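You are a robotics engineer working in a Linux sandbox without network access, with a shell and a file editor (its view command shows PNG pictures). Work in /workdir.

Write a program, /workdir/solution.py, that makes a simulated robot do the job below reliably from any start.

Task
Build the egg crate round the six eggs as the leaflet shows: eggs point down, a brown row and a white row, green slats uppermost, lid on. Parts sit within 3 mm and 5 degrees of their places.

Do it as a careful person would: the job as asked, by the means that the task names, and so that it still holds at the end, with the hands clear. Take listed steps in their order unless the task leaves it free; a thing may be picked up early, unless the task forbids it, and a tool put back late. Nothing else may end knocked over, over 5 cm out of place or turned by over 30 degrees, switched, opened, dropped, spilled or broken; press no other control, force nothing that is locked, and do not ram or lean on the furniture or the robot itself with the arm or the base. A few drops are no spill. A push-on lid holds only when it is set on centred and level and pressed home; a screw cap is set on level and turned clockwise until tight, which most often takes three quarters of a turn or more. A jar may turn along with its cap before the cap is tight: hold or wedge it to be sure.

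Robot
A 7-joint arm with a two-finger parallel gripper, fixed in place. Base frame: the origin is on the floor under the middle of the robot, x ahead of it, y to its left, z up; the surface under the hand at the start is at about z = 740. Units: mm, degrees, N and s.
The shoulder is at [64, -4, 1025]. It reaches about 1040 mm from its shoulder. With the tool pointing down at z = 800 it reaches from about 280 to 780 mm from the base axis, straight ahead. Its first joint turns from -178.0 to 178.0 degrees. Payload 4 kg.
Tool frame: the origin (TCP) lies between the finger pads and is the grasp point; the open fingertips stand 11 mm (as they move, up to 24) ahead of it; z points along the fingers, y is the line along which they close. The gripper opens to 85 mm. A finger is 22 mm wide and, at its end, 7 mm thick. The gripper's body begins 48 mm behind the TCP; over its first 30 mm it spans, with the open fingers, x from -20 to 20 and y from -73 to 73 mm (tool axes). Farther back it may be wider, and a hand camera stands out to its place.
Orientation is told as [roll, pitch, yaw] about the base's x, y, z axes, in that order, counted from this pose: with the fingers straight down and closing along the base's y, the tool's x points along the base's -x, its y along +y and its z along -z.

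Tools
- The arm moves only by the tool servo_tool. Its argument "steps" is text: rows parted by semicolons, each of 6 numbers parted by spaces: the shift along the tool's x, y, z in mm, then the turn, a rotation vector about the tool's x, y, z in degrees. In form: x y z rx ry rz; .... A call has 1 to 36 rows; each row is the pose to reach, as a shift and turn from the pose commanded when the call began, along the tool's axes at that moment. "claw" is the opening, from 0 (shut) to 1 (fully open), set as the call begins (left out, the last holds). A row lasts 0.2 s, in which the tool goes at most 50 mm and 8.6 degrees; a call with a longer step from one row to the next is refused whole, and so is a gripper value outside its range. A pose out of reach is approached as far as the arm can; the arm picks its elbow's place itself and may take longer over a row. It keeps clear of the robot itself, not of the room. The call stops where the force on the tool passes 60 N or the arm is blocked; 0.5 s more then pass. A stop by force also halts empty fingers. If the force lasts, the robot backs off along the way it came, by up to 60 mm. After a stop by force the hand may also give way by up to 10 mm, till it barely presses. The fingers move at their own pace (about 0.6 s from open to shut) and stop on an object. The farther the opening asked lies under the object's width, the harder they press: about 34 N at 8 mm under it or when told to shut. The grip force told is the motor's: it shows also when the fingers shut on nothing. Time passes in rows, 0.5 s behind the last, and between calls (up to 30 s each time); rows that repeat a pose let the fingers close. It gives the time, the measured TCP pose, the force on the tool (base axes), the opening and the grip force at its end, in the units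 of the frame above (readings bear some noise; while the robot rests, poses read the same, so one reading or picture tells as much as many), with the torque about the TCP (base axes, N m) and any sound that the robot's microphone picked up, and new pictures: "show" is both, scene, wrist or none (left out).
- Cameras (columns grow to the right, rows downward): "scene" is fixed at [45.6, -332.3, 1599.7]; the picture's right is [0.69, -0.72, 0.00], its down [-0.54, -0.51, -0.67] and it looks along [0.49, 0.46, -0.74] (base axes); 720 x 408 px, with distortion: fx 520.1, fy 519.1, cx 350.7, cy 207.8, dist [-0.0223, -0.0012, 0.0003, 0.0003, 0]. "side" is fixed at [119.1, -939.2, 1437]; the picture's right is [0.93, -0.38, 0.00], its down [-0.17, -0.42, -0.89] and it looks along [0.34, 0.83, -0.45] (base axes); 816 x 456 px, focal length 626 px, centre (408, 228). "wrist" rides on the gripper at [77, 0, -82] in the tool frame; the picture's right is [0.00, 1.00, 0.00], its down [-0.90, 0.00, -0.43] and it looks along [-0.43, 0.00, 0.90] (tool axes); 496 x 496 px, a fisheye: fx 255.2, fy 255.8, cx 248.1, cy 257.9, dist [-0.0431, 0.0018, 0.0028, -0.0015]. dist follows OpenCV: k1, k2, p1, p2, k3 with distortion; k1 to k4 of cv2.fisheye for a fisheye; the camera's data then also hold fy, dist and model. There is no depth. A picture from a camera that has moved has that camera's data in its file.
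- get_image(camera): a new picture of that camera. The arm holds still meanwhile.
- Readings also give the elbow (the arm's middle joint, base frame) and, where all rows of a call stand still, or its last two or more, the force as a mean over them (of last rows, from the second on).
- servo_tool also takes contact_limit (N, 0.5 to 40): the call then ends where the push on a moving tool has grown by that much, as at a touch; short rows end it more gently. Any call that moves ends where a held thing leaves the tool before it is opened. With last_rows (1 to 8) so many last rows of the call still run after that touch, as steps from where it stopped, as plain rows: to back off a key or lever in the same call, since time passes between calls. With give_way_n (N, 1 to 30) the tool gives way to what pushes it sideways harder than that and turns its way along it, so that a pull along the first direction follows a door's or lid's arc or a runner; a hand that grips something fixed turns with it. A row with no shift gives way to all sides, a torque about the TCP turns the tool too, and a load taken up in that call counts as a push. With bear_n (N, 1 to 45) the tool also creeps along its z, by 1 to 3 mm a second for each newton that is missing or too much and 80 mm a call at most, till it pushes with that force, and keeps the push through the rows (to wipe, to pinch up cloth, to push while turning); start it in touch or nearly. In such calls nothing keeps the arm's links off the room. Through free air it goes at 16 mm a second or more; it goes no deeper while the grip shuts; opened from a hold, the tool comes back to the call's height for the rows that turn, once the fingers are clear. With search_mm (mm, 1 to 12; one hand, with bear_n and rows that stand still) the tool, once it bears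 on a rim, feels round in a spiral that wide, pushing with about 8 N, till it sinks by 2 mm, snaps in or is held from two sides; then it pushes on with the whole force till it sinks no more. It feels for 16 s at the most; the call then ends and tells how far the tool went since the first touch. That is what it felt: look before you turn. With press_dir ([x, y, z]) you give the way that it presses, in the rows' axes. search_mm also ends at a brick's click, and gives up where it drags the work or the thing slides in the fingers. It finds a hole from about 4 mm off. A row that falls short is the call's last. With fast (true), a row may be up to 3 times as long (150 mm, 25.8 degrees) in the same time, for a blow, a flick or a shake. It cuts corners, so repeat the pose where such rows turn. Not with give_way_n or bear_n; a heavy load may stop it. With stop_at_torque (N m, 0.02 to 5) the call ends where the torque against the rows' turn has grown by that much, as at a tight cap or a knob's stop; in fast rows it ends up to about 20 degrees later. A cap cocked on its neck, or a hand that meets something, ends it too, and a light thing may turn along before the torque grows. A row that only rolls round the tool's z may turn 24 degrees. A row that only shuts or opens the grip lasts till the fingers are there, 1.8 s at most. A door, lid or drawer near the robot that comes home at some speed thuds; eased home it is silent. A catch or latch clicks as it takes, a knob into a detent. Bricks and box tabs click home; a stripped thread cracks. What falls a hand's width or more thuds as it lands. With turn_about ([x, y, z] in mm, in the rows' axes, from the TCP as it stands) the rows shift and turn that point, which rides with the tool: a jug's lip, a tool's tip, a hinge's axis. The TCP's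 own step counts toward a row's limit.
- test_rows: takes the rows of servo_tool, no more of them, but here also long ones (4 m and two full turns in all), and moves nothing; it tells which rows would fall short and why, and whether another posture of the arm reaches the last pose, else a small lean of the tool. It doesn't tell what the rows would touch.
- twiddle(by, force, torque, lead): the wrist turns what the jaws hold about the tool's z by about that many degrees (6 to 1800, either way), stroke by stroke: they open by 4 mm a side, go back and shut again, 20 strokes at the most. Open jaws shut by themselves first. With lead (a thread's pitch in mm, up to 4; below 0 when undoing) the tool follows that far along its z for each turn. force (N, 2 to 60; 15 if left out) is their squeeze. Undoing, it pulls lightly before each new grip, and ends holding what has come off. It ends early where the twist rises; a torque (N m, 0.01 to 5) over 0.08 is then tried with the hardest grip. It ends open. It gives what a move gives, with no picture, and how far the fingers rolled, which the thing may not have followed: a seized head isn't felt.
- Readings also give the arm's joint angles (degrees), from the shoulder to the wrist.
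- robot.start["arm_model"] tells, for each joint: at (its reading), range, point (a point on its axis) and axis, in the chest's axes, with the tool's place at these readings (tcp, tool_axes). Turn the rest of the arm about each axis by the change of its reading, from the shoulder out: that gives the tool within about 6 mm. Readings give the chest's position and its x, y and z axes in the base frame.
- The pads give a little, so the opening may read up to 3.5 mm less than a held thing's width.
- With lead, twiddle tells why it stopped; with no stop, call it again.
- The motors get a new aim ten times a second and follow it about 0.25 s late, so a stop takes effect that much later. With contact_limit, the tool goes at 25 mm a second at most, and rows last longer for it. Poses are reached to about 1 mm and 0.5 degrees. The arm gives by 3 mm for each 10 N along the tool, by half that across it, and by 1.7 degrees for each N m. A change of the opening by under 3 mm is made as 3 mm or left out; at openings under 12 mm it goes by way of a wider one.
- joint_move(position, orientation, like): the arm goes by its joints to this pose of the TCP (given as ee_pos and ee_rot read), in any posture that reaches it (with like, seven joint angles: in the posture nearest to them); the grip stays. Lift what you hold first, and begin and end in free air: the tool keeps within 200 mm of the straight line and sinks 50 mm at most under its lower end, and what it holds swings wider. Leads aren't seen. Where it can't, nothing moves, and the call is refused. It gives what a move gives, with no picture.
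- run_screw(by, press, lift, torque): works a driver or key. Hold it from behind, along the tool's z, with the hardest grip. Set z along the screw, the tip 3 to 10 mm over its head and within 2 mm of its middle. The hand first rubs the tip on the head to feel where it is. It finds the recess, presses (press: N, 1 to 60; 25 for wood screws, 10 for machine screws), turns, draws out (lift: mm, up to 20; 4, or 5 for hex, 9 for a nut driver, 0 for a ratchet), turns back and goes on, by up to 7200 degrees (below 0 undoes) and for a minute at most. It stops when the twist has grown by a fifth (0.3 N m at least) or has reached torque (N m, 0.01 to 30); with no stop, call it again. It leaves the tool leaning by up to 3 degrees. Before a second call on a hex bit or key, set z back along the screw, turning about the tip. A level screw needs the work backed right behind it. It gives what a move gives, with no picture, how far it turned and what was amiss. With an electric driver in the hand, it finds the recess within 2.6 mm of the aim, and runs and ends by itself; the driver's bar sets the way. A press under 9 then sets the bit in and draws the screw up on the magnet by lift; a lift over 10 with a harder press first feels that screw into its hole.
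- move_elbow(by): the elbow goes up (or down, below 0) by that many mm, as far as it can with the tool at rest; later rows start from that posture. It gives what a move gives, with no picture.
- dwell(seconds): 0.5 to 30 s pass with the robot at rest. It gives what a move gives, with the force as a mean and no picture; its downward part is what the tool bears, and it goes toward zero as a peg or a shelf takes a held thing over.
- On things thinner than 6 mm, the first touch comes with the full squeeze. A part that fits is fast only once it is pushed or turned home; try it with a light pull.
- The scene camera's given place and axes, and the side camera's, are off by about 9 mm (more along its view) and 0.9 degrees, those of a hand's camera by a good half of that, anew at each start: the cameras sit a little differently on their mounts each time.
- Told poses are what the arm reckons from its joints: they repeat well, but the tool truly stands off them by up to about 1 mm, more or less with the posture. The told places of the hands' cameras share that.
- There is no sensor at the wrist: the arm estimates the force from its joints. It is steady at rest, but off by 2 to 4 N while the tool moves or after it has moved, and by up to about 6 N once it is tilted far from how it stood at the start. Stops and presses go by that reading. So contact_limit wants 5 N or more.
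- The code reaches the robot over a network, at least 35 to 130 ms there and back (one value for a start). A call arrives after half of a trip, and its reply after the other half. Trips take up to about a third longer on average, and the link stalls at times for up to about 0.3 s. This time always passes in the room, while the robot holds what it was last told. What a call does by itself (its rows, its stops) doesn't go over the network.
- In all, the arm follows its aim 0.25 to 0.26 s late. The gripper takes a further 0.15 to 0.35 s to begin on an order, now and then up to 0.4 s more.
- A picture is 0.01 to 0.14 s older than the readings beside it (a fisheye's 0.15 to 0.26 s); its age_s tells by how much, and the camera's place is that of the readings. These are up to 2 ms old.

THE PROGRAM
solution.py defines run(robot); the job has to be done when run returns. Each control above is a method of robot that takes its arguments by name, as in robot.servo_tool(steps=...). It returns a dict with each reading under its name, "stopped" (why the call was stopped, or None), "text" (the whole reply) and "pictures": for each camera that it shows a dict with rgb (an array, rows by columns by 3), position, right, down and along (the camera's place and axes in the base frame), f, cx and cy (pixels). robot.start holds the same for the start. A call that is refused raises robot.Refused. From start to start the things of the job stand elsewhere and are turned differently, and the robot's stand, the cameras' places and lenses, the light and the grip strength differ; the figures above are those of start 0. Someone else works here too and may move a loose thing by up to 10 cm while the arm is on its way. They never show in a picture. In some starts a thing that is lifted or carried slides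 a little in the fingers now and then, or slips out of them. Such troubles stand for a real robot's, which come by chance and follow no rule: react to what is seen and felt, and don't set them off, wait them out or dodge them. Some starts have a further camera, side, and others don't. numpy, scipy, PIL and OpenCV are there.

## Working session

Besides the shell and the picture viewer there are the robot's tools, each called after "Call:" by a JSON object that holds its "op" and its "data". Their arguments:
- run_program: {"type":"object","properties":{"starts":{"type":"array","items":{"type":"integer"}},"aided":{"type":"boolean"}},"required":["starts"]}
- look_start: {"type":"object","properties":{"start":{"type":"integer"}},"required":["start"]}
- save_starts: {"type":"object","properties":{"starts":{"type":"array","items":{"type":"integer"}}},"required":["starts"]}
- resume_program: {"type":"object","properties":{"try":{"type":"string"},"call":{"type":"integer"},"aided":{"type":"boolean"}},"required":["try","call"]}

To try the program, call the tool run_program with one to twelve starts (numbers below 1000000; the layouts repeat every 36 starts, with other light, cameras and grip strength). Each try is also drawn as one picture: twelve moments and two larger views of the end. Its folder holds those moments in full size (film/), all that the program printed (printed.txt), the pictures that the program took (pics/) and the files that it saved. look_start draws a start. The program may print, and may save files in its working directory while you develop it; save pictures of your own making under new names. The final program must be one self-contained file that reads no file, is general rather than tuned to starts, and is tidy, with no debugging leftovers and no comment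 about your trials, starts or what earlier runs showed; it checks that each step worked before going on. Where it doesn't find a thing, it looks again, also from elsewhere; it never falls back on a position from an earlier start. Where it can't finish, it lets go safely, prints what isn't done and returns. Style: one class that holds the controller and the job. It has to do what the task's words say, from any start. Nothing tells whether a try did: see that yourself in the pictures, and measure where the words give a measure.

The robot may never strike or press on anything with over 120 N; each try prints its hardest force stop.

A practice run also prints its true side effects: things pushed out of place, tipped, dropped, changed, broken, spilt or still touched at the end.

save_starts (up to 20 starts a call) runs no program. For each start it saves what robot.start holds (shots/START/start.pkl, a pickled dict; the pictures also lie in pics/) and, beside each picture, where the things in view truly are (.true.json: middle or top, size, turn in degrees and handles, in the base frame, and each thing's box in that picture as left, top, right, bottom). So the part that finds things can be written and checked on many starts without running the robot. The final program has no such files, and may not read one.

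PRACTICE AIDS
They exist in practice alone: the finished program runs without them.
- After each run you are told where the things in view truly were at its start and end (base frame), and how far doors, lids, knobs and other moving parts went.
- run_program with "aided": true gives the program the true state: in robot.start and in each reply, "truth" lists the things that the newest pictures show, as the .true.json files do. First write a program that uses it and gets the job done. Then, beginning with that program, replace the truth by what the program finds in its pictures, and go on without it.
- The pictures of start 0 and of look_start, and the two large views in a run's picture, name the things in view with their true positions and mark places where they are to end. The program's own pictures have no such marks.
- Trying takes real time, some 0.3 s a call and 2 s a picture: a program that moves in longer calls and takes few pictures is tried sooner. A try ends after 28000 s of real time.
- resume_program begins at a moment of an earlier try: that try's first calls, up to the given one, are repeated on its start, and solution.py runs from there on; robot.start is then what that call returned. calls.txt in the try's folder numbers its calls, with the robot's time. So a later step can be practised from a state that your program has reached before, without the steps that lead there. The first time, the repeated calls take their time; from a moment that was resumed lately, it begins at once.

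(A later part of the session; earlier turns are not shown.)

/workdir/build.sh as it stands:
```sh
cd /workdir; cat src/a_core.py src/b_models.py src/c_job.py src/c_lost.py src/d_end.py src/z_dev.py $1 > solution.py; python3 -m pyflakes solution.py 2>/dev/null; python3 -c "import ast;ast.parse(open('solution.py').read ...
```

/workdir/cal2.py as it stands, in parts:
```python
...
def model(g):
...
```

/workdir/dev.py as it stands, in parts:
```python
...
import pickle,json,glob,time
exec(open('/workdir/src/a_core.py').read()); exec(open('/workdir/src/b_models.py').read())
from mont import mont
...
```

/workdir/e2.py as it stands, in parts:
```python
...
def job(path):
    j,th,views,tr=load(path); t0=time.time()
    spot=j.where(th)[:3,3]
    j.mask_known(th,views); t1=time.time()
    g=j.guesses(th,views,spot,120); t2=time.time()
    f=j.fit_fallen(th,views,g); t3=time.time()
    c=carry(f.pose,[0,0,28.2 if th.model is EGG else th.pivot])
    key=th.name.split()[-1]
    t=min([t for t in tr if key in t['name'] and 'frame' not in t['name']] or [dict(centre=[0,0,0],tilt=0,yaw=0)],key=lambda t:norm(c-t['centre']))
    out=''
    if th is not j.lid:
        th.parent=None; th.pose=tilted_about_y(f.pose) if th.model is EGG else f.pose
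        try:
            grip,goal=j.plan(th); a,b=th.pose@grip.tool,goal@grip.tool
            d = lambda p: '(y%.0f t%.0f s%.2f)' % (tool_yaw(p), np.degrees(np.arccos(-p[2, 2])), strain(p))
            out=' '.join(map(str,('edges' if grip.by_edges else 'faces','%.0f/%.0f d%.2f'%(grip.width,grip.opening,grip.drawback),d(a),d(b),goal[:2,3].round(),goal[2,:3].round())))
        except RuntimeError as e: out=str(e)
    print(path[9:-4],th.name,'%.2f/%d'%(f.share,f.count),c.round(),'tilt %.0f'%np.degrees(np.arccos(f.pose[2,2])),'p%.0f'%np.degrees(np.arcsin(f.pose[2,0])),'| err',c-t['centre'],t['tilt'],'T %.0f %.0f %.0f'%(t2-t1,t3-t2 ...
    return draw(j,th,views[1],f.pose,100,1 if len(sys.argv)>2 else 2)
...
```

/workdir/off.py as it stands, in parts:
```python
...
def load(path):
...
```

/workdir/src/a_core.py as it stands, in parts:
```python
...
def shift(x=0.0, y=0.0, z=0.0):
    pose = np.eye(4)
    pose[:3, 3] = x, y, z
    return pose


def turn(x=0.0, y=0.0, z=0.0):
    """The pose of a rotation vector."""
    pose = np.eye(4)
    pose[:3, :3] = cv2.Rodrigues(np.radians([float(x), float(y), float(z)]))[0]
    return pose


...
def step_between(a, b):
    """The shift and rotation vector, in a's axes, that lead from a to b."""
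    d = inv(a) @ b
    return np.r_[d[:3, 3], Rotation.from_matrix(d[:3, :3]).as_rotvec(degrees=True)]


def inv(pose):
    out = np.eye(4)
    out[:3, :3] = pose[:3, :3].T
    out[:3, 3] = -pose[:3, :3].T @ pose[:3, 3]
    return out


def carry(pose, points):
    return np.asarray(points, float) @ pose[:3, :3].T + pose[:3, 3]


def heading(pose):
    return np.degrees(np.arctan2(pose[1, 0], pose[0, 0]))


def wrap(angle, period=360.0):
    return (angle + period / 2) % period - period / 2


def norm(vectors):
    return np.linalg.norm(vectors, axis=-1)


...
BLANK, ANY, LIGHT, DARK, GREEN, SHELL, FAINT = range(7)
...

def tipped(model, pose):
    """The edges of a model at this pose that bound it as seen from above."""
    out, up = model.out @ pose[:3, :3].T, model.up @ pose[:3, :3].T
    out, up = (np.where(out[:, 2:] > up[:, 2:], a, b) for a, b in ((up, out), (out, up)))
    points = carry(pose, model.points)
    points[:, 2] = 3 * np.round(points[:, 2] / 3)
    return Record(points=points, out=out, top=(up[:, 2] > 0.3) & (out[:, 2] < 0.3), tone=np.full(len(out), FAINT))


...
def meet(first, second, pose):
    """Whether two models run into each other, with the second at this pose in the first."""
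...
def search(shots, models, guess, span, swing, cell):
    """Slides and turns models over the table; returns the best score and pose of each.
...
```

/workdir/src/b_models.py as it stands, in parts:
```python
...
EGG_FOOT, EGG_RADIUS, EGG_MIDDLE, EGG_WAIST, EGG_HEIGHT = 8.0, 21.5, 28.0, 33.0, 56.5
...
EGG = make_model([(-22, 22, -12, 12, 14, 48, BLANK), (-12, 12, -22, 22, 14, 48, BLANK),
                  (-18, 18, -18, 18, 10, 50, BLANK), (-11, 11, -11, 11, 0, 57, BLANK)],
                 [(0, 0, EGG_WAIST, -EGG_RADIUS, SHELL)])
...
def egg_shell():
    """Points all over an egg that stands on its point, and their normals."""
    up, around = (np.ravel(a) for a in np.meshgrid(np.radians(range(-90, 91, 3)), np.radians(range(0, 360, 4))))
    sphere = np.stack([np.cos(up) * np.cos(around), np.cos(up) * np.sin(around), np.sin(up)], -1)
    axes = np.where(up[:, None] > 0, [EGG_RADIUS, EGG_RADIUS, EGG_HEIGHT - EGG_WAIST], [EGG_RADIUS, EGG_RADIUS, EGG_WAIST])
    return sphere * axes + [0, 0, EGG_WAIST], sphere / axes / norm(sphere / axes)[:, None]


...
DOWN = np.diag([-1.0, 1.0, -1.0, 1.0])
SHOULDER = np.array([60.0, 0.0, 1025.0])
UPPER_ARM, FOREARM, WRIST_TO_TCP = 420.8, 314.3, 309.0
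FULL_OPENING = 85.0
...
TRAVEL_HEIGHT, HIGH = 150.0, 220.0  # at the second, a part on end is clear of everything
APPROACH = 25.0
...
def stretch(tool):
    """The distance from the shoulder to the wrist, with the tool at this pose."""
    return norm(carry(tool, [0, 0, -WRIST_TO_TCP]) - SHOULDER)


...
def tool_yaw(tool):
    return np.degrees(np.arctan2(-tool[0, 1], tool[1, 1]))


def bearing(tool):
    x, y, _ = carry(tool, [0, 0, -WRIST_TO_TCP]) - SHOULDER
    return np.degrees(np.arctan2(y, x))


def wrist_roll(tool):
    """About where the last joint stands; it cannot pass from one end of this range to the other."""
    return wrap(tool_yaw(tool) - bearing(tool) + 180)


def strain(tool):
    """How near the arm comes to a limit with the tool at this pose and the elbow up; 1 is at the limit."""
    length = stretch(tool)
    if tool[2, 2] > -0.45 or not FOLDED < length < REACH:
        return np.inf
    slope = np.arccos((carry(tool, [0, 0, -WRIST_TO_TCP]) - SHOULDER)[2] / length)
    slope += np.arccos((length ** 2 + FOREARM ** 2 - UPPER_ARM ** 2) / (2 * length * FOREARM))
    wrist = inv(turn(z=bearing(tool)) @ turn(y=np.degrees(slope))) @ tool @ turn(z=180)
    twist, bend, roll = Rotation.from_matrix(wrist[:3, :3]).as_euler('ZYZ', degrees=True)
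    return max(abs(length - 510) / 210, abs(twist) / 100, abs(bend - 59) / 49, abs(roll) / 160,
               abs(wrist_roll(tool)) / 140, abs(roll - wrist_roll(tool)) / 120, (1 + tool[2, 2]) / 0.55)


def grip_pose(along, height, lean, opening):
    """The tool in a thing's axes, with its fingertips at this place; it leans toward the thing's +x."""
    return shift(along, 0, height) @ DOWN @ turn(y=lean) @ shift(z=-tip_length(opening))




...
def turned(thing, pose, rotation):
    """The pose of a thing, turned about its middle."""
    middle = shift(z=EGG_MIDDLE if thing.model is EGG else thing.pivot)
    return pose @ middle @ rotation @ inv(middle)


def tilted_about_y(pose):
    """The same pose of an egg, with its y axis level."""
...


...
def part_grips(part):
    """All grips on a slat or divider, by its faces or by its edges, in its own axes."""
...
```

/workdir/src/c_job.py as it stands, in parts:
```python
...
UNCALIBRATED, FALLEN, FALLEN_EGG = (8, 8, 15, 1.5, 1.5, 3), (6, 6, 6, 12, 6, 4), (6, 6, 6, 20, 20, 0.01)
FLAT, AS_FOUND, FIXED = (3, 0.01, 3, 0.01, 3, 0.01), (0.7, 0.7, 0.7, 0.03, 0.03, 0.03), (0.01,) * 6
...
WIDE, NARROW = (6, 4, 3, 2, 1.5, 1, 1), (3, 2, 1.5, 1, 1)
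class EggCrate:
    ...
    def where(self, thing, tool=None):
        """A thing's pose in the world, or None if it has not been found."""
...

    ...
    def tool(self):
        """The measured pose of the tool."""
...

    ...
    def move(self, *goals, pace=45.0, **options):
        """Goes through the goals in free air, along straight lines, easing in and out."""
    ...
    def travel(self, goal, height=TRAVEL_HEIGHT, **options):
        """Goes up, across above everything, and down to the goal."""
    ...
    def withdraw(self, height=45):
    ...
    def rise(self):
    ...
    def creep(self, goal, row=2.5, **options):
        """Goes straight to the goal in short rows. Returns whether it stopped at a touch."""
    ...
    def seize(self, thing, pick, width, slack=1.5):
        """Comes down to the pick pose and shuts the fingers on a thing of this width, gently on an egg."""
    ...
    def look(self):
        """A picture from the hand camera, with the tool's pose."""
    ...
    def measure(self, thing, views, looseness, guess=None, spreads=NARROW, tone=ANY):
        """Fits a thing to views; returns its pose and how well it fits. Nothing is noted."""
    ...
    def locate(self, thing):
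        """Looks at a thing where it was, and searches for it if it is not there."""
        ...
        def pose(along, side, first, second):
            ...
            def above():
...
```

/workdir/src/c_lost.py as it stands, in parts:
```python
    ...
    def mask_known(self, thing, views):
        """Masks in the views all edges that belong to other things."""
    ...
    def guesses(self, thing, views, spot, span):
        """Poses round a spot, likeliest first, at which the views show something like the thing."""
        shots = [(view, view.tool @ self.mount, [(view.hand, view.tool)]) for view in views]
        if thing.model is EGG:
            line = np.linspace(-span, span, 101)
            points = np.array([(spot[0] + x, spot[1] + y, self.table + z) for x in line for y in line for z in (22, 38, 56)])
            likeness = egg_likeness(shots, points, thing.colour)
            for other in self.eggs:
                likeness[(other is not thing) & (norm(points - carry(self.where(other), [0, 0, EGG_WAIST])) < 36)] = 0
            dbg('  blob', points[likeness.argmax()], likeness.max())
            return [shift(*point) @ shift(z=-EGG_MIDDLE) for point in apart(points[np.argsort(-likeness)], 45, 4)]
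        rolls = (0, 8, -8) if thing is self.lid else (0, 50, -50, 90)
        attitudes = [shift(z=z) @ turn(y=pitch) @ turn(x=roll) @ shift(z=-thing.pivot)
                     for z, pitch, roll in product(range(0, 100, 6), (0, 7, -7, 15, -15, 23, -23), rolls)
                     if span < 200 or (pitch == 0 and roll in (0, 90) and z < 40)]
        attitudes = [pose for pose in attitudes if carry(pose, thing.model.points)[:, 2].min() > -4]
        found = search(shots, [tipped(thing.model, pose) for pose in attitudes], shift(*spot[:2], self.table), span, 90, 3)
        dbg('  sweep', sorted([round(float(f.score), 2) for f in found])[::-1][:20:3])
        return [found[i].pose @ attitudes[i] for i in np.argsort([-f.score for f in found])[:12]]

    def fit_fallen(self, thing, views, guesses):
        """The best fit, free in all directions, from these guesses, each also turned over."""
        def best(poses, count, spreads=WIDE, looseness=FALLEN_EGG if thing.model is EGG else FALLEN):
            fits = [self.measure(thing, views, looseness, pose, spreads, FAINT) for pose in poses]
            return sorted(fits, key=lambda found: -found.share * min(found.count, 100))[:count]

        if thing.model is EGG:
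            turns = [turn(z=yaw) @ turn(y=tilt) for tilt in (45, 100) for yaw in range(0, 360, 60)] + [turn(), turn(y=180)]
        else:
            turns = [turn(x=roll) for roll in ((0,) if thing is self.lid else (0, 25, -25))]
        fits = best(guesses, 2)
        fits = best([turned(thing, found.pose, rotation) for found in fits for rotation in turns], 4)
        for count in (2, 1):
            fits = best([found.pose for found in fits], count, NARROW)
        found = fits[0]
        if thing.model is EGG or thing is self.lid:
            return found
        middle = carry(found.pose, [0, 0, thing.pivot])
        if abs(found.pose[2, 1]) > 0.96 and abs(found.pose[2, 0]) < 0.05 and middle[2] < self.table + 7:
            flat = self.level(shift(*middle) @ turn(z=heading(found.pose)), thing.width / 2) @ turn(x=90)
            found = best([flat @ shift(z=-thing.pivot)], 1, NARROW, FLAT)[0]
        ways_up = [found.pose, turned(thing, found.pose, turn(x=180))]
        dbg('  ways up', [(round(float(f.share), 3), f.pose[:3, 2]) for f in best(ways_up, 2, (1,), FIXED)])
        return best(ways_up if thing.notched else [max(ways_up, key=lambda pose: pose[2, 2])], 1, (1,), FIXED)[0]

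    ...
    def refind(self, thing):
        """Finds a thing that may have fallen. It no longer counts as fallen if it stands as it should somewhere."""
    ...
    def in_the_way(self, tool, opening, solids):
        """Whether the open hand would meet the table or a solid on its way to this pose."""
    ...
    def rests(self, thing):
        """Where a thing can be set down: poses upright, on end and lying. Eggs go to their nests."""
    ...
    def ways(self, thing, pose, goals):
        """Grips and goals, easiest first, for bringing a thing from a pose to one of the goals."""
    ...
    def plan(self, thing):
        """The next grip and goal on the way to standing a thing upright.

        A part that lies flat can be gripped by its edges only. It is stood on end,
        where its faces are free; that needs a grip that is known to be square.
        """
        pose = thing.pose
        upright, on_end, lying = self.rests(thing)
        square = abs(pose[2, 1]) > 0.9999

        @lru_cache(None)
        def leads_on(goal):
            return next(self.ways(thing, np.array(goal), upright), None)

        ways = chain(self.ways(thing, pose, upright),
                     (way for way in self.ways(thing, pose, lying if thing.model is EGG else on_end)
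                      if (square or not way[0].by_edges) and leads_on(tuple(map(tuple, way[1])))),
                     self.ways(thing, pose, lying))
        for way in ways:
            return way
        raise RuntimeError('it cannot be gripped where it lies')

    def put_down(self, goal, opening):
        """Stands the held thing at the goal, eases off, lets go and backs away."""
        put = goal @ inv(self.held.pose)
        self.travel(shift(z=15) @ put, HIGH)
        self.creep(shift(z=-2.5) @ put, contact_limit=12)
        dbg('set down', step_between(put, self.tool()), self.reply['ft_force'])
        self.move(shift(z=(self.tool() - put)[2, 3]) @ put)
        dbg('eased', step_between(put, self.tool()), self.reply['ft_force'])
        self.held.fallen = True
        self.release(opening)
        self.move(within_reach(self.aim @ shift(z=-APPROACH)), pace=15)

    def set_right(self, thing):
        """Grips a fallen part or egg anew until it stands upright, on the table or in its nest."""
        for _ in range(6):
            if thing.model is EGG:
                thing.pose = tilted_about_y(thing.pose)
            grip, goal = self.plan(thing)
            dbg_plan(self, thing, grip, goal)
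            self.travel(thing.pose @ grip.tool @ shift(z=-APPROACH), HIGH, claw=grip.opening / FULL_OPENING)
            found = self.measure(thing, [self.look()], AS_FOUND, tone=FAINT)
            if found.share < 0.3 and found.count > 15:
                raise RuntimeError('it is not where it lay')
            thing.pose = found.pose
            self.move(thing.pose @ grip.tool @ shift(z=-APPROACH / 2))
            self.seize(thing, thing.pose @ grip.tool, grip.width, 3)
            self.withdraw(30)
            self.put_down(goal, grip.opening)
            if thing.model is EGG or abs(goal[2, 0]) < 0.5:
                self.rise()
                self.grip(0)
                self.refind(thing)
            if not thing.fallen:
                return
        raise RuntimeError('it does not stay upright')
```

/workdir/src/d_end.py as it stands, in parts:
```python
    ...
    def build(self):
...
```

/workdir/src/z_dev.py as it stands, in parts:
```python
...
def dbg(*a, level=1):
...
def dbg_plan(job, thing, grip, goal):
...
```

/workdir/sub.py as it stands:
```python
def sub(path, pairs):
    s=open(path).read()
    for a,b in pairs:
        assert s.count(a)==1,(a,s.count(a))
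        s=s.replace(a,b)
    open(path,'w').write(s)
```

```bash
cd /workdir && ls runs/013_start2 | grep -v -E 'fit|view' | head -20; ls runs/013_start2/film; for r in 011_start4 012_start4 013_start0 013_start13 013_start14 013_start2; do echo "## $r"; grep -A6 'left the tool' runs/$r/dbg.txt | cut -c1-170 | head -24; done
```

```text
calls.txt
dbg.txt
film
film.png
pics
printed.txt
solution.py
00_0s.png
01_29s.png
02_87s.png
03_115s.png
04_146s.png
05_209s.png
06_265s.png
07_368s.png
08_459s.png
09_555s.png
10_702s.png
11_706s.png
## 011_start4
STOPPED stopped in row 6: the held thing left the tool; the commanded pose is now the measured one [539.8, 431.2, 888.9] [-0.4, 0.9, -0.9] 0.0 t 382.9
FAILED the arm stopped in row 6: the held thing left the tool; the commanded pose is now the measured one
   after egg crate frame [640.0, 243.0, 786.0] -90.0 0
   after long slat [700.0, 242.0, 773.0] -90.0 0
   after short slat [562.0, 23.0, 763.0] -88.0 0
   after long slat [532.0, 472.0, 763.0] -94.0 1
   after short slat [606.0, 25.0, 763.0] -88.0 0
   after long slat [575.0, 471.0, 763.0] -94.0 0
## 012_start4
STOPPED stopped in row 1: the held thing left the tool; the commanded pose is now the measured one [486.2, 471.7, 836.5] [-1.5, 0.4, -1.1] 0.0 t 355.0
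TROUBLE long plain slat the arm stopped in row 1: the held thing left the tool; the commanded pose is now the measured one 355.0
   after long slat [495.0, 476.0, 763.0] -91.0 90
   after short slat [562.0, 23.0, 763.0] -88.0 0
   after long slat [530.0, 475.0, 763.0] -94.0 0
   after short slat [606.0, 25.0, 763.0] -88.0 0
   after long slat [574.0, 471.0, 763.0] -94.0 0
   after short slat [650.0, 26.0, 763.0] -88.0 0
## 013_start0
STOPPED stopped in row 6: the held thing left the tool; the commanded pose is now the measured one [568.8, -116.4, 856.8] [-0.3, -1.7, 0.1] 38.0 t 214.2
TROUBLE brown egg the arm stopped in row 6: the held thing left the tool; the commanded pose is now the measured one 214.2 [568.8, -116.4, 856.8]
   after brown egg [619.0, 292.0, 776.0] 96.0 0
   after brown egg [568.0, -120.0, 776.0] -63.0 24
   after brown egg [635.0, -80.0, 776.0] -61.0 0
   after white egg [540.0, -221.0, 776.0] -61.0 0
move [ 568.86 -116.36  886.8 ] 167 err [ 0.49 -0.28 -0.2   0.    0.    0.  ] st 549 t 215.4
move [ 506.45 -134.84  934.58] 164 err [-0.61 -0.3   0.07  0.22 -0.2  -0.04] st 412 t 217.2
--
STOPPED stopped in row 5: the held thing left the tool; the commanded pose is now the measured one [547.7, 32.1, 824.3] [-1.9, -0.2, 0.7] 0.0 t 393.5
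TROUBLE short plain slat the arm stopped in row 5: the held thing left the tool; the commanded pose is now the measured one 393.5 [547.7, 32.1, 824.3]
   after long slat [709.0, 243.0, 773.0] -88.0 0
   after short slat [547.0, 37.0, 763.0] -86.0 0
   after long slat [589.0, 237.0, 773.0] -87.0 0
   after short slat [592.0, 41.0, 763.0] -86.0 0
   after long slat [628.0, 465.0, 763.0] -89.0 0
   after short slat [635.0, 44.0, 763.0] -86.0 0
## 013_start13
STOPPED stopped in row 5: the held thing left the tool; the commanded pose is now the measured one [534.8, 465.0, 821.3] [0.6, -0.7, 1.4] 0.0 t 356.1
TROUBLE long plain slat the arm stopped in row 5: the held thing left the tool; the commanded pose is now the measured one 356.1 [534.8, 465.0, 821.3]
   after long slat [535.0, 471.0, 763.0] -87.0 0
   after short slat [545.0, 59.0, 763.0] -90.0 0
   after long slat [578.0, 473.0, 763.0] -87.0 0
   after short slat [589.0, 59.0, 763.0] -90.0 0
   after long slat [622.0, 475.0, 763.0] -87.0 0
   after short slat [633.0, 59.0, 763.0] -90.0 0
## 013_start14
STOPPED stopped in row 3: the held thing left the tool; the commanded pose is now the measured one [432.2, 706.4, 801.2] [0.5, -0.1, -0.9] 0.0 t 612.0
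FAILED the arm stopped in row 3: the held thing left the tool; the commanded pose is now the measured one
   after egg crate frame [603.0, 236.0, 786.0] -89.0 0
## 013_start2
STOPPED stopped in row 5: the held thing left the tool; the commanded pose is now the measured one [608.2, 457.0, 822.9] [1.0, -1.1, -1.3] 0.0 t 494.7
TROUBLE long green slat the arm stopped in row 5: the held thing left the tool; the commanded pose is now the measured one 494.7 [608.2, 457.0, 822.9]
   after long slat [712.0, 227.0, 773.0] -97.0 0
   after short slat [664.0, 322.0, 773.0] 172.0 0
   after long slat [593.0, 243.0, 773.0] -97.0 0
   after short slat [640.0, 148.0, 773.0] 173.0 0
   after long slat [608.0, 463.0, 763.0] -85.0 0
   after short slat [628.0, 45.0, 763.0] -90.0 0
--
STOPPED stopped in row 6: the held thing left the tool; the commanded pose is now the measured one [628.2, 38.5, 827.5] [1.0, -0.3, -0.1] 0.0 t 567.4
TROUBLE short green slat the arm stopped in row 6: the held thing left the tool; the commanded pose is now the measured one 567.4 [628.2, 38.5, 827.5]
   after long slat [712.0, 227.0, 773.0] -97.0 0
   after short slat [664.0, 322.0, 773.0] 172.0 0
   after long slat [593.0, 243.0, 773.0] -97.0 0
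   after short slat [641.0, 148.0, 773.0] 173.0 0
   after long slat [712.0, 227.0, 803.0] -98.0 0
   after short slat [628.0, 45.0, 763.0] -90.0 0
```

```bash
cd /workdir && cp -r src src_bak5 && python3 - <<'E'
from sub import sub
sub('src/a_core.py',[('''def tipped(model, pose):
    """The edges of a model at this pose that bound it as seen from above."""''','''def tipped(model, pose, tone):
    """The edges of a model at this pose that bound it as seen from above."""'''),
('tone=np.full(len(out), FAINT))','tone=np.full(len(out), tone))')])
sub('src/c_lost.py',[('''        found = search(shots, [tipped(thing.model, pose) for pose in attitudes], shift(*spot[:2], self.table), span, 90, 3)
        dbg('  sweep', sorted([round(float(f.score), 2) for f in found])[::-1][:20:3])
        return [found[i].pose @ attitudes[i] for i in np.argsort([-f.score for f in found])[:12]]
''','''        ranked = []
        for tone in (GREEN if GREEN in thing.model.tone else LIGHT, FAINT):
            models = [tipped(thing.model, pose, tone) for pose in attitudes]
            found = search(shots, models, shift(*spot[:2], self.table), span, 90, 3)
            dbg('  sweep', sorted([round(float(f.score), 2) for f in found])[::-1][:20:3])
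            ranked.append([found[i].pose @ attitudes[i] for i in np.argsort([-f.score for f in found])[:8]])
        return list(chain(*zip(*ranked)))
''')])
E
cat > e4.py <<'E'
from off import *
from multiprocessing import Pool
def job(path):
    j,th,views,tr=load(path); t0=time.time()
    if th.model is EGG: return
    spot=j.where(th)[:3,3]
    j.mask_known(th,views)
    g=j.guesses(th,views,spot,120)
    key=th.name.split()[-1]
    ts=[t for t in tr if key in t['name'] and 'frame' not in t['name']]
    out=[path[9:-4]+' '+th.name]
    for k,p in enumerate(g):
        c0=carry(p,[0,0,th.pivot]); s=''
        for tone in (ANY,FAINT):
            f=j.measure(th,views,FALLEN,p,WIDE,tone)
            c=carry(f.pose,[0,0,th.pivot]); t=min(ts,key=lambda t:norm(c-t['centre']))
            s+=' | %.2f/%d e%.0f t%.0f/%s'%(f.share,f.count,norm(c-t['centre']),np.degrees(np.arccos(f.pose[2,2])),t['tilt'])
        out.append('  %s %s %s'%('SF'[k%2],c0.round(),s))
    print('\n'.join(out[:9]),flush=True)
if __name__=='__main__':
    P=sorted(sum([glob.glob('runs/'+a) for a in sys.argv[1:]],[]))
    with Pool(2) as p: p.map(job,P,1)
E
time python3 e4.py '015*11/drop0*' '015*15/drop[01]*' '015*9/drop1*' '015*11/drop4*' '017*52/drop*'
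```

```text
start11/drop0 long plain slat
  S [550. 492. 758.]  | 0.64/810 e1 t88/94 | 0.62/811 e1 t88/94
  F [550. 492. 758.]  | 0.64/810 e1 t88/94 | 0.62/811 e1 t88/94
  S [550. 492. 758.]  | 0.63/809 e1 t88/94 | 0.62/809 e1 t88/94
  F [550. 492. 764.]  | 0.66/813 e1 t87/94 | 0.65/811 e1 t87/94
  S [550. 492. 764.]  | 0.66/813 e1 t87/94 | 0.65/811 e1 t87/94
  F [550. 492. 758.]  | 0.63/809 e1 t88/94 | 0.62/809 e1 t88/94
  S [550. 492. 764.]  | 0.63/810 e1 t88/94 | 0.63/811 e1 t88/94
  F [550. 492. 764.]  | 0.63/810 e1 t88/94 | 0.63/811 e1 t88/94
start11/drop4 long green slat
  S [700. 473. 758.]  | 0.83/796 e1 t62/122 | 0.79/807 e2 t70/122
  F [700. 470. 764.]  | 0.84/796 e1 t62/122 | 0.78/808 e2 t70/122
  S [700. 470. 764.]  | 0.84/796 e1 t62/122 | 0.78/808 e2 t70/122
  F [700. 473. 758.]  | 0.83/796 e1 t62/122 | 0.79/807 e2 t70/122
  S [700. 473. 758.]  | 0.85/796 e1 t117/122 | 0.77/784 e2 t109/122
  F [700. 473. 758.]  | 0.85/796 e1 t117/122 | 0.77/784 e2 t109/122
  S [700. 470. 764.]  | 0.84/796 e1 t117/122 | 0.77/796 e2 t108/122
  F [700. 470. 758.]  | 0.84/796 e1 t62/122 | 0.80/807 e2 t70/122
start15/drop1 cross divider
  S [745.  60. 769.]  | 0.73/488 e2 t2/0 | 0.80/498 e1 t3/0
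  F [832. 180. 805.]  | 0.45/680 e148 t31/0 | 0.45/680 e148 t32/0
  S [748.  51. 763.]  | 0.64/495 e6 t2/0 | 0.73/495 e5 t4/0
  F [838. 183. 799.]  | 0.45/680 e148 t31/0 | 0.46/680 e148 t31/0
  S [748.  51. 763.]  | 0.70/498 e3 t2/0 | 0.81/482 e4 t2/0
  F [835. 180. 799.]  | 0.45/680 e148 t31/0 | 0.45/680 e148 t32/0
  S [748.  69. 757.]  | 0.70/472 e4 t2/0 | 0.82/504 e2 t3/0
  F [700.  66. 757.]  | 0.49/261 e6 t9/0 | 0.54/270 e8 t7/0
start15/drop0 long plain slat
  S [485. 468. 757.]  | 0.71/807 e1 t5/0 | 0.90/789 e1 t2/0
  F [602. 477. 751.]  | 0.34/154 e20 t7/0 | 0.75/72 e18 t9/0
  S [488. 465. 751.]  | 0.70/809 e1 t5/0 | 0.90/791 e1 t2/0
  F [596. 462. 769.]  | 0.27/335 e15 t8/0 | 0.31/523 e12 t9/0
  S [488. 444. 763.]  | 0.57/784 e22 t5/0 | 0.59/764 e24 t5/0
  F [596. 450. 775.]  | 0.27/380 e23 t8/0 | 0.33/405 e26 t4/0
  S [485. 468. 763.]  | 0.71/807 e1 t5/0 | 0.90/788 e1 t2/0
  F [599. 468. 763.]  | 0.45/140 e7 t8/0 | 0.29/275 e12 t18/0
start9/drop1 cross divider
  S [708.  54. 769.]  | 0.74/558 e2 t7/7 | 0.81/557 e2 t9/7
  F [594. -36. 781.]  | 0.32/380 e142 t21/7 | 0.39/371 e143 t21/7
  S [705.  54. 775.]  | 0.74/558 e2 t7/7 | 0.82/557 e2 t8/7
  F [645. 129. 775.]  | 0.14/249 e100 t9/7 | 0.17/297 e100 t12/7
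  S [708.  66. 763.]  | 0.67/539 e7 t18/7 | 0.76/554 e5 t8/7
  F [600. -36. 781.]  | 0.33/433 e135 t21/7 | 0.25/413 e137 t14/7
  S [708.  51. 769.]  | 0.75/558 e2 t7/7 | 0.81/558 e2 t7/7
  F [654.  51. 757.]  | 0.34/135 e47 t12/7 | 0.35/108 e51 t8/7
start52/drop1 long divider
  S [243. 417. 835.]  | 0.32/590 e198 t90/90 | 0.33/590 e198 t90/90
  F [372. 300. 739.]  | 0.57/1016 e2 t94/90 | 0.73/1016 e1 t94/90
  S [243. 417. 835.]  | 0.32/590 e197 t90/90 | 0.32/590 e198 t90/90
  F [327. 252. 835.]  | 0.13/680 e118 t8/90 | 0.14/680 e119 t8/90
  S [243. 417. 835.]  | 0.32/626 e197 t90/90 | 0.33/625 e197 t89/90
  F [327. 219. 835.]  | 0.13/576 e131 t1/90 | 0.12/576 e132 t1/90
  S [243. 414. 829.]  | 0.33/606 e197 t89/90 | 0.32/636 e196 t89/90
  F [372. 300. 745.]  | 0.57/1016 e2 t94/90 | 0.73/1016 e1 t94/90
real	1m2.289s
user	1m54.681s
sys	0m0.331s
```

```bash
cd /workdir && python3 - <<'E'
from sub import sub
sub('src/c_lost.py',[('''            fits = [self.measure(thing, views, looseness, pose, spreads, FAINT) for pose in poses]
            return sorted(fits, key=lambda found: -found.share * min(found.count, 100))[:count]
''','''            fits = [self.measure(thing, views, looseness, pose, spreads, tone) for pose in poses for tone in tones]
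            return sorted(fits, key=lambda found: -found.share * found.count / (found.count + 100))[:count]
'''),
('''        if thing.model is EGG:
            turns = [turn(z=yaw)''','''        tones = (SHELL,) if thing.model is EGG else (ANY, FAINT)
        if thing.model is EGG:
            turns = [turn(z=yaw)'''),
('''        fits = best(guesses, 2)
''','''        fits = best(guesses, 3)
'''),
('''        for way in ways:
            return way
        raise RuntimeError('it cannot be gripped where it lies')
''','''        return next(ways, None)

    def plan_nudge(self, thing):
        """A pose for a fingertip on a thing, and the shortest way to slide it to where it can be gripped."""
        pose, others = thing.pose, self.others(thing)
        middle = carry(pose, [0, 0, EGG_MIDDLE if thing.model is EGG else thing.pivot])
        points = carry(pose, egg_shell()[0] if thing.model is EGG else thing.model.points)
        top = shift(*middle[:2], points[norm(points - middle) < 30, 2].max())
        touches = [top @ turn(z=heading(pose) + yaw) @ grip_pose(-11 * (lean > 0), 11 * np.sin(np.radians(lean)), lean, 0)
                   for lean in range(0, 61, 15) for yaw in (0, 180, 90, 270)]
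        touches = [touch for touch in touches if strain(touch) < 1 and not self.in_the_way(touch, 0, others)]
        lift = shift(z=2 if points[:, 2].min() < self.table + 4 else 13)
        upright, _, lying = self.rests(thing)
        for distance, angle in product((10, 20, 35, 60, 100), (90, 270, 45, 135, 225, 315, 0, 180)):
            way = turn(z=heading(pose) + angle)[:3, 0] * distance
            path = [shift(*way * s) for s in np.linspace(1, 0, distance // 10, endpoint=False)]
            if any(meet(thing.model, model, inv(lift @ step @ pose) @ place) for step in path for model, place in others):
                continue
            touch = next((t for t in touches if strain(path[0] @ t) < 1 and not self.in_the_way(path[0] @ t, 0, others)), None)
            if touch is not None and next(self.ways(thing, path[0] @ pose, upright + lying), None):
                return touch, way * (1 + 4 / distance)
        raise RuntimeError('it cannot be gripped where it lies')
'''),
('''    def set_right(self, thing):''','''    def nudge(self, thing):
        touch, way = self.plan_nudge(thing)
        dbg('NUDGE', way, 'tilt', np.degrees(np.arccos(-touch[2, 2])))
        self.travel(shift(z=APPROACH) @ touch, HIGH, claw=0)
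        self.creep(shift(z=-4) @ touch, contact_limit=12)
        dbg('  pressed', step_between(touch, self.tool()), self.reply['ft_force'])
        self.creep(shift(*way) @ self.aim, row=5)
        dbg('  dragged', step_between(self.aim, self.tool()), self.reply['ft_force'])
        thing.pose = shift(*way) @ thing.pose
        self.withdraw()

    def regrip(self, thing, grip, goal):
        dbg_plan(self, thing, grip, goal)
        self.travel(thing.pose @ grip.tool @ shift(z=-APPROACH), HIGH, claw=grip.opening / FULL_OPENING)
        found = self.measure(thing, [self.look()], AS_FOUND, tone=FAINT)
        if found.share < 0.3 and found.count > 15:
            raise RuntimeError('it is not where it lay')
        thing.pose = found.pose
        self.move(thing.pose @ grip.tool @ shift(z=-APPROACH / 2))
        self.seize(thing, thing.pose @ grip.tool, grip.width, 3)
        self.withdraw(30)
        self.put_down(goal, grip.opening)

    def set_right(self, thing):'''),
('''        for _ in range(6):
            if thing.model is EGG:
                thing.pose = tilted_about_y(thing.pose)
            grip, goal = self.plan(thing)
            dbg_plan(self, thing, grip, goal)
            self.travel(thing.pose @ grip.tool @ shift(z=-APPROACH), HIGH, claw=grip.opening / FULL_OPENING)
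            found = self.measure(thing, [self.look()], AS_FOUND, tone=FAINT)
            if found.share < 0.3 and found.count > 15:
                raise RuntimeError('it is not where it lay')
            thing.pose = found.pose
            self.move(thing.pose @ grip.tool @ shift(z=-APPROACH / 2))
            self.seize(thing, thing.pose @ grip.tool, grip.width, 3)
            self.withdraw(30)
            self.put_down(goal, grip.opening)
            if thing.model is EGG or abs(goal[2, 0]) < 0.5:
                self.rise()
                self.grip(0)
                self.refind(thing)
''','''        for _ in range(7):
            if thing.model is EGG:
                thing.pose = tilted_about_y(thing.pose)
            way = self.plan(thing)
            if way:
                self.regrip(thing, *way)
            else:
                self.nudge(thing)
            if thing.model is EGG or abs(thing.pose[2, 0]) < 0.9:
                self.rise()
                self.grip(0)
                if not way:
                    self.locate(thing.home[0])
                self.refind(thing)
''')])
sub('e2.py',[('''            grip,goal=j.plan(th); a,b=th.pose@grip.tool,goal@grip.tool''','''            w=j.plan(th)
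            if w is None:
                touch,way=j.plan_nudge(th); raise RuntimeError('nudge %s tilt %.0f'%(way.round(),np.degrees(np.arccos(-touch[2,2]))))
            grip,goal=w; a,b=th.pose@grip.tool,goal@grip.tool''')])
E
time python3 e2.py '015*/drop[01345]*' '017*52/drop*' 2>&1 | cut -c1-230
```

```text
start11/drop1 cross divider 0.92/462 [741.  45. 756.] tilt 64 p0 | err [ 0.7 -0.4 -0.2] 61 T 15 6 5 it cannot be gripped where it lies
start11/drop0 long plain slat 0.62/795 [550. 493. 759.] tilt 88 p6 | err [1.3 0.  0.7] 94 T 18 8 1 edges 22/40 d0.43 (y-107 t6 s0.56) (y-150 t0 s0.54) [352. 393.] [0. 1. 0.]
start11/drop3 short plain slat 0.82/628 [569.  53. 763.] tilt 74 p2 | err [ 0.9 -0.7 -0.1] 90 T 14 7 6 nudge [24.  0.  0.] tilt 0
start11/drop4 long green slat 0.84/796 [700. 472. 758.] tilt 62 p-0 | err [0.5 0.3 0.4] 122 T 19 9 1 it cannot be gripped where it lies
start15/drop0 long plain slat 0.90/791 [487. 468. 755.] tilt 2 p-0 | err [ 0.8 -0.1  0.4] 0 T 19 8 0 faces 6/24 d0.08 (y-86 t2 s0.75) (y-120 t0 s0.55) [360. 300.] [0. 0. 1.]
start11/drop5 long divider 0.79/901 [701. 471. 762.] tilt 118 p-0 | err [ 1.7  0.2 -1. ] 122 T 20 9 15 nudge [64.  5.  0.] tilt 30
start15/drop1 cross divider 0.80/500 [744.  61. 773.] tilt 3 p2 | err [ 0.9 -0.3 -0.8] 0 T 14 7 2 it cannot be gripped where it lies
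start15/drop3 short plain slat 0.71/631 [500.  45. 742.] tilt 90 p0 | err [ 1.7 -0.  -0.6] 90 T 13 6 3 nudge [-24.  -3.   0.] tilt 0
start9/drop0 long plain slat 0.78/562 [542. 512. 769.] tilt 22 p4 | err [-0.4 -0.2  0.4] 23 T 18 6 0 faces 6/24 d0.38 (y-93 t29 s0.96) (y-120 t15 s0.61) [360. 540.] [0. 0. 1.]
start9/drop1 cross divider 0.82/557 [707.  54. 771.] tilt 9 p8 | err [-0.1 -0.6  1.9] 7 T 14 6 2 it cannot be gripped where it lies
start9/drop3 short plain slat 0.80/652 [566.  52. 762.] tilt 81 p-1 | err [ 1.2  0.4 -0.7] 90 T 12 6 1 edges 22/31 d0.53 (y-94 t32 s0.77) (y180 t30 s0.24) [360.  -5.] [0. 1. 0.]
start52/drop1 long divider 0.72/938 [374. 300. 741.] tilt 90 p0 | err [ 0.6 -0.6 -0.5] 90 T 18 9 2 edges 28/46 d0.38 (y-90 t30 s0.48) (y180 t30 s0.33) [400. 234.] [0. 1. 0.]
real	2m51.711s
user	5m19.928s
sys	0m0.746s
```

```bash
cd /workdir && cat > e5.py <<'E'
from off import *
from multiprocessing import Pool
def job(path):
    j,th,views,tr=load(path)
    if th.model is EGG: return
    spot=j.where(th)[:3,3]
    j.mask_known(th,views)
    f=j.fit_fallen(th,views,j.guesses(th,views,spot,120))
    pickle.dump(f.pose,open(path.replace('drop','pose'),'wb'))
if __name__=='__main__':
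    P=sorted(sum([glob.glob('runs/'+a) for a in sys.argv[1:]],[]))
    with Pool(2) as p: p.map(job,P,1)
E
python3 e5.py '015*/drop[01345]*' '017*52/drop*'
cat > e6.py <<'E'
from off import *
from collections import Counter
for path in sorted(sum([glob.glob('runs/'+a) for a in sys.argv[1:]],[])):
    j,th,views,tr=load(path); th.parent=None; th.pose=pose=pickle.load(open(path.replace('drop','pose'),'rb'))
    gs=part_grips(th); ok=[g for g in gs if strain(pose@g.tool)<1]
    names=[t.name for t in j.things if t is not th and j.where(t) is not None]+['self']
    sol=j.others(th)+[(th.model,pose)]
    c=Counter(); free=0
    for g in ok:
        b=tuple(n for n,s in zip(names,sol) if j.in_the_way(pose@g.tool,g.opening,[s]))
        if len(b)==len(names): b=('table',)
        c[('E' if g.by_edges else 'F',)+b]+=1
    print(path[9:-4],th.name,pose[:3,3].round(),'min strain %.2f'%min(strain(pose@g.tool) for g in gs),len(ok),c.most_common(6))
E
python3 e6.py '015*/drop1*' '015*11/drop[45]*'
```

```text
start11/drop1 cross divider [728.  45. 750.] min strain 0.71 60 [(('E', 'table'), 20), (('E', 'short rack', 'short green slat', 'cross divider'), 20), (('E', 'frame', 'short rack', 'short green slat', 'cross divider'), 16), (('E', 'short rack', 'cross divider'), 4)]
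start11/drop4 long green slat [687. 471. 751.] min strain 0.74 54 [(('E', 'long rack', 'long divider'), 27), (('E', 'long rack', 'long green slat', 'long divider'), 26), (('E', 'table'), 1)]
start11/drop5 long divider [713. 472. 768.] min strain 0.75 54 [(('E', 'long rack', 'long green slat'), 27), (('E', 'long rack'), 27)]
start15/drop1 cross divider [744.  60. 759.] min strain 1.15 0 []
start9/drop1 cross divider [707.  52. 757.] min strain 1.02 0 []
```

```bash
cd /workdir && cat > e7.py <<'E'
from off import *
def comps(tool):
    length = stretch(tool)
    slope = np.arccos((carry(tool, [0, 0, -WRIST_TO_TCP]) - SHOULDER)[2] / length)
    slope += np.arccos((length ** 2 + FOREARM ** 2 - UPPER_ARM ** 2) / (2 * length * FOREARM))
    wrist = inv(turn(z=bearing(tool)) @ turn(y=np.degrees(slope))) @ tool @ turn(z=180)
    return length, Rotation.from_matrix(wrist[:3, :3]).as_euler('ZYZ', degrees=True), wrist_roll(tool)
for x in (500,600,700,740):
  for yaw in (-90,90,180):
    for lean in (0,15):
        t=shift(x,50,790)@turn(z=yaw)@DOWN@turn(y=lean); print(x,yaw,lean,comps(t),'%.2f'%strain(t))
E
python3 e7.py; grep -h -m3 unwound runs/021_start45/dbg.txt; grep -n "joint angles" runs/021_start45/printed.txt | head -3; head -30 runs/021_start45/calls.txt | cut -c1-200
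```

```text
500 -90 0 (np.float64(448.972159493214), array([  0. ,  35.4, -83.5]), np.float64(83.51692630710278)) 1.39
500 -90 15 (np.float64(445.5637819149697), array([  25.2,   37.4, -114.5]), np.float64(93.89726436077797)) 1.74
500 90 0 (np.float64(448.972159493214), array([ 0. , 35.4, 96.5]), np.float64(-96.48307369289722)) 1.61
500 90 15 (np.float64(463.16530606437533), array([-21.7,  42.2, 123.4]), np.float64(-106.45703085967352)) 1.92
500 180 0 (np.float64(448.972159493214), array([ 0. , 35.4,  6.5]), np.float64(-6.483073692897278)) 0.48
500 180 15 (np.float64(368.9803754995124), array([-12.2,   9.7,  19.7]), np.float64(-7.90662241868381)) 1.01
600 -90 0 (np.float64(547.3353633742296), array([  0. ,  47.8, -84.7]), np.float64(84.70991879462872)) 1.41
600 -90 15 (np.float64(544.5430045041169), array([  20. ,   48.9, -106.8]), np.float64(93.17719467687073)) 1.67
600 90 0 (np.float64(547.3353633742296), array([ 0. , 47.8, 95.3]), np.float64(-95.29008120537128)) 1.59
600 90 15 (np.float64(559.0367615297821), array([-18.3,  53.3, 115.2]), np.float64(-103.53335759053056)) 1.82
600 180 0 (np.float64(547.3353633742296), array([-0. , 47.8,  5.3]), np.float64(-5.29008120537128)) 0.23
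600 180 15 (np.float64(467.0669122475122), array([-4.4, 21.4, 10.1]), np.float64(-6.203114540747833)) 0.77
700 -90 0 (np.float64(646.2012070555114), array([  0. ,  63.2, -85.5]), np.float64(85.53284093861072)) 1.43
700 -90 15 (np.float64(643.8377775141582), array([  16.8,   63.6, -100.4]), np.float64(92.6815495332404)) 1.61
700 90 0 (np.float64(646.2012070555114), array([ 0. , 63.2, 94.5]), np.float64(-94.46715906138928)) 1.57
700 90 15 (np.float64(656.1418297454495), array([-15.9,  68. , 107.9]), np.float64(-101.47984920975011)) 1.75
700 180 0 (np.float64(646.2012070555114), array([ 0. , 63.2,  4.5]), np.float64(-4.467159061389339)) 0.65
700 180 15 (np.float64(565.8237212499045), array([-2.3, 34.4,  6.9]), np.float64(-5.101939459101686)) 0.50
740 -90 0 (np.float64(685.8396314008107), array([ -0. ,  71.6, -85.8]), np.float64(85.79464299829141)) 1.43
740 -90 15 (np.float64(683.6132559820434), array([ 15.8,  71.5, -97.7]), np.float64(92.52402168047695)) 1.59
740 90 0 (np.float64(685.8396314008107), array([-0. , 71.6, 94.2]), np.float64(-94.20535700170859)) 1.57
740 90 15 (np.float64(695.2137086836726), array([-15.2,  76.5, 104.8]), np.float64(-100.82098592768386)) 1.71
740 180 0 (np.float64(685.8396314008107), array([-0. , 71.6,  4.2]), np.float64(-4.205357001708535)) 0.84
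740 180 15 (np.float64(605.4407293320753), array([-1.9, 40.3,  6.1]), np.float64(-4.763444798435444)) 0.45
unwound [5.8, 16.0, -7.0, 91.7, 4.7, 62.6, -14.0]
1 1.4 s servo_tool
2 10.0 s joint_move
3 12.2 s servo_tool
4 12.2 s get_image
5 15.4 s servo_tool
6 15.4 s get_image
7 18.6 s servo_tool
8 18.7 s get_image
9 24.2 s servo_tool
10 24.2 s get_image
11 26.6 s servo_tool
12 26.6 s get_image
13 29.3 s servo_tool
14 29.4 s get_image
15 34.5 s servo_tool
16 34.6 s get_image
17 37.5 s servo_tool
18 37.5 s get_image
19 42.1 s servo_tool
20 42.1 s get_image
21 44.8 s servo_tool
22 44.9 s get_image
23 54.7 s servo_tool
24 57.4 s servo_tool
25 57.5 s get_image
26 66.2 s servo_tool
27 66.2 s get_image
28 77.9 s servo_tool
29 77.9 s get_image
30 83.9 s servo_tool
```

```bash
cd /workdir && python3 - <<'E'
from sub import sub
sub('src/b_models.py',[('abs(roll - wrist_roll(tool))','abs(roll + wrist_roll(tool))')])
E
cat > e8.py <<'E'
from off import *
from multiprocessing import Pool
def job(path):
    j,th,views,tr=load(path); th.parent=None; th.pose=pose=pickle.load(open(path.replace('drop','pose'),'rb')); t3=time.time()
    try:
        w=j.plan(th)
        if w is None:
            touch,way=j.plan_nudge(th); raise RuntimeError('nudge %s tilt %.0f'%(way.round(),np.degrees(np.arccos(-touch[2,2]))))
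        grip,goal=w; a,b=th.pose@grip.tool,goal@grip.tool
        d = lambda p: '(y%.0f t%.0f s%.2f)' % (tool_yaw(p), np.degrees(np.arccos(-p[2, 2])), strain(p))
        out=' '.join(map(str,('edges' if grip.by_edges else 'faces','%.0f/%.0f d%.2f'%(grip.width,grip.opening,grip.drawback),d(a),d(b),goal[:2,3].round(),goal[2,:3].round())))
    except RuntimeError as e: out=str(e)
    print(path[9:-4],th.name,carry(pose,[0,0,th.pivot]).round(),'tilt %.0f'%np.degrees(np.arccos(pose[2,2])),'T %.0f'%(time.time()-t3),out,flush=True)
if __name__=='__main__':
    P=sorted(sum([glob.glob('runs/'+a) for a in sys.argv[1:]],[]))
    with Pool(2) as p: p.map(job,P,1)
E
python3 e8.py '015*/drop[01345]*' '017*52/drop*'
```

```text
start11/drop0 long plain slat [550. 493. 759.] tilt 88 T 3 edges 22/40 d0.08 (y-107 t36 s0.80) (y180 t30 s0.76) [360. 475.] [0. 1. 0.]
start11/drop1 cross divider [741.  45. 756.] tilt 64 T 14 it cannot be gripped where it lies
start11/drop3 short plain slat [569.  53. 763.] tilt 74 T 13 nudge [24.  0.  0.] tilt 0
start11/drop4 long green slat [700. 472. 758.] tilt 62 T 40 nudge [  5. -64.   0.] tilt 45
start15/drop0 long plain slat [487. 468. 755.] tilt 2 T 1 faces 6/24 d0.08 (y-86 t15 s0.39) (y-90 t15 s0.48) [360. 540.] [0. 0. 1.]
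start15/drop1 cross divider [744.  61. 773.] tilt 3 T 1 faces 4/22 d0.08 (y-87 t13 s0.81) (y-60 t15 s0.70) [360. 300.] [0. 0. 1.]
start15/drop3 short plain slat [500.  45. 742.] tilt 90 T 4 nudge [-14.  -2.   0.] tilt 0
start9/drop0 long plain slat [542. 512. 769.] tilt 22 T 0 faces 6/24 d0.38 (y-93 t40 s0.69) (y-60 t30 s0.67) [360. 540.] [0. 0. 1.]
start9/drop1 cross divider [707.  54. 771.] tilt 9 T 1 faces 4/22 d0.08 (y94 t7 s0.64) (y-120 t15 s0.58) [360. 140.] [0. 0. 1.]
start9/drop3 short plain slat [566.  52. 762.] tilt 81 T 4 edges 22/31 d0.38 (y-94 t18 s0.49) (y180 t15 s0.46) [360. 155.] [0. 1. 0.]
start52/drop1 long divider [374. 300. 741.] tilt 90 T 2 edges 28/46 d0.38 (y-90 t45 s0.63) (y180 t45 s0.83) [400. 474.] [1. 0. 0.]
start11/drop5 long divider [701. 471. 762.] tilt 118 T 53 nudge [64.  5.  0.] tilt 30
```

```bash
cd /workdir && python3 - <<'E'
s=open('src/c_lost.py').read()
a=s.index('    def plan_nudge'); b=s.index('    def put_down')
s=s[:a]+'''    def plan_nudge(self, part):
        """A pose for a fingertip on a part, and the shortest way to slide it to where it can be gripped.

        A part that leans is taken to come flat under the finger.
        """
        others = self.others(part)
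        waist = part.model.points[abs(part.model.points[:, 0]) < 20]
        top = shift(*carry(part.pose, [0, 0, part.pivot])[:2], carry(part.pose, waist)[:, 2].max())
        flat = turned(part, part.pose, turn(x=wrap(90 - np.degrees(np.arctan2(*part.pose[2, 1:3])), 180)))
        flat = shift(z=top[2, 3] - carry(flat, waist)[:, 2].max()) @ flat
        touches = [top @ turn(z=heading(flat) + yaw) @ grip_pose(-11 * (lean > 0), 11 * np.sin(np.radians(lean)), lean, 0)
                   for lean in range(0, 61, 15) for yaw in (0, 180, 90, 270)]
        touches = [touch for touch in touches if strain(touch) < 1 and not self.in_the_way(touch, 0, others)]
        upright, _, lying = self.rests(part)
        for distance, angle in product((10, 20, 35, 60, 100), (90, 270, 45, 135, 225, 315, 0, 180)):
            way = turn(z=heading(flat) + angle)[:3, 0] * distance
            path = [shift(*way * s) for s in np.linspace(1, 0, distance // 10, endpoint=False)]
            if any(meet(part.model, model, inv(shift(z=4) @ step @ flat) @ place) for step in path for model, place in others):
                continue
            touch = next((t for t in touches if strain(path[0] @ t) < 1 and not self.in_the_way(path[0] @ t, 0, others)), None)
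            if touch is not None and next(self.ways(part, path[0] @ flat, upright + lying), None):
                return touch, way * (1 + 4 / distance)
        raise RuntimeError('it cannot be gripped where it lies')

'''+s[b:]
s=s.replace('''            else:
                self.nudge(thing)
''','''            elif thing.model is EGG:
                raise RuntimeError('it cannot be gripped where it lies')
            else:
                self.nudge(thing)
''')
open('src/c_lost.py','w').write(s)
E
python3 e8.py '015*11/drop[1345]*' '015*15/drop3*'
```

```text
start11/drop3 short plain slat [569.  53. 763.] tilt 74 T 3 nudge [14.  0.  0.] tilt 0
start11/drop4 long green slat [700. 472. 758.] tilt 62 T 7 nudge [-24.  -2.   0.] tilt 45
start11/drop1 cross divider [741.  45. 756.] tilt 64 T 11 nudge [24. -0.  0.] tilt 0
start11/drop5 long divider [701. 471. 762.] tilt 118 T 3 nudge [14.  1.  0.] tilt 30
start15/drop3 short plain slat [500.  45. 742.] tilt 90 T 4 nudge [-14.  -2.   0.] tilt 0
```

```bash
cd /workdir && cat > x9.py <<'E'

class Dropper(EggCrate):
    armed=False
    def sight(self, place, height):
        t=self.held
        if not hasattr(t,'dropped'):
            t.dropped=True
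            self.armed=self.rng.random()<(0.35 if t.model is EGG else 0.6 if t.notched else 0.45)
        try: return super().sight(place,height)
        finally: self.armed=False
    def send(self, poses, **options):
        if self.armed and self.held and len(poses)>8:
            self.armed=False
            xy=np.array([p[:2,3] for p in poses]); d=norm(xy-xy[0]); u=self.rng.random()**1.7
            k=max(1,int(np.searchsorted(d,max(u*d[-1],3))))
            super().send(poses[:k])
            t=self.held; t.pose,t.fallen,self.held=self.where(t),True,None
            dbg('DROP',t.name,'u %.2f'%u,t.pose[:3,3].round(),self.reply['time_s'])
            super().send([self.aim]*2,claw=(t.width+5)/85)
            raise RuntimeError('dropped')
        return super().send(poses,**options)
    def attempt(self,step,thing):
        try: super().attempt(step,thing); dbg('OK',thing.name,self.reply['time_s'])
        except RuntimeError as e:
            dbg('FAILED',e); self.held=None; thing.parent=thing.pose=None; self.grip(50); self.withdraw()
            self.eggs[:]=[e for e in self.eggs if e is not thing]

def run(robot):
    j=Dropper(robot); j.rng=np.random.default_rng(int(abs(robot.start['ee_pos'][0])*10)+SEED)
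    try: j.build()
    except Exception as e:
        import traceback; dbg('FAILED',traceback.format_exc())
SEED=0
E
cat > st.sh <<'E'
for d in runs/$1_start*; do echo "## ${d#runs/}"; grep -E "${3:-TROUBLE|SOUND|FAILED|SLIDE|LATE|MOVED|CAUGHT|FOUND [^a]|DROP|PLAN|NUDGE|Error}" $d/dbg.txt | sed 's/; the commanded pose is now the measured one//' | grep -v 'TROUBLE.*dropped' | cut -c1-${2:-130} | uniq -w 40; done
E
sh build.sh x9.py
```

```text
(no output)
```

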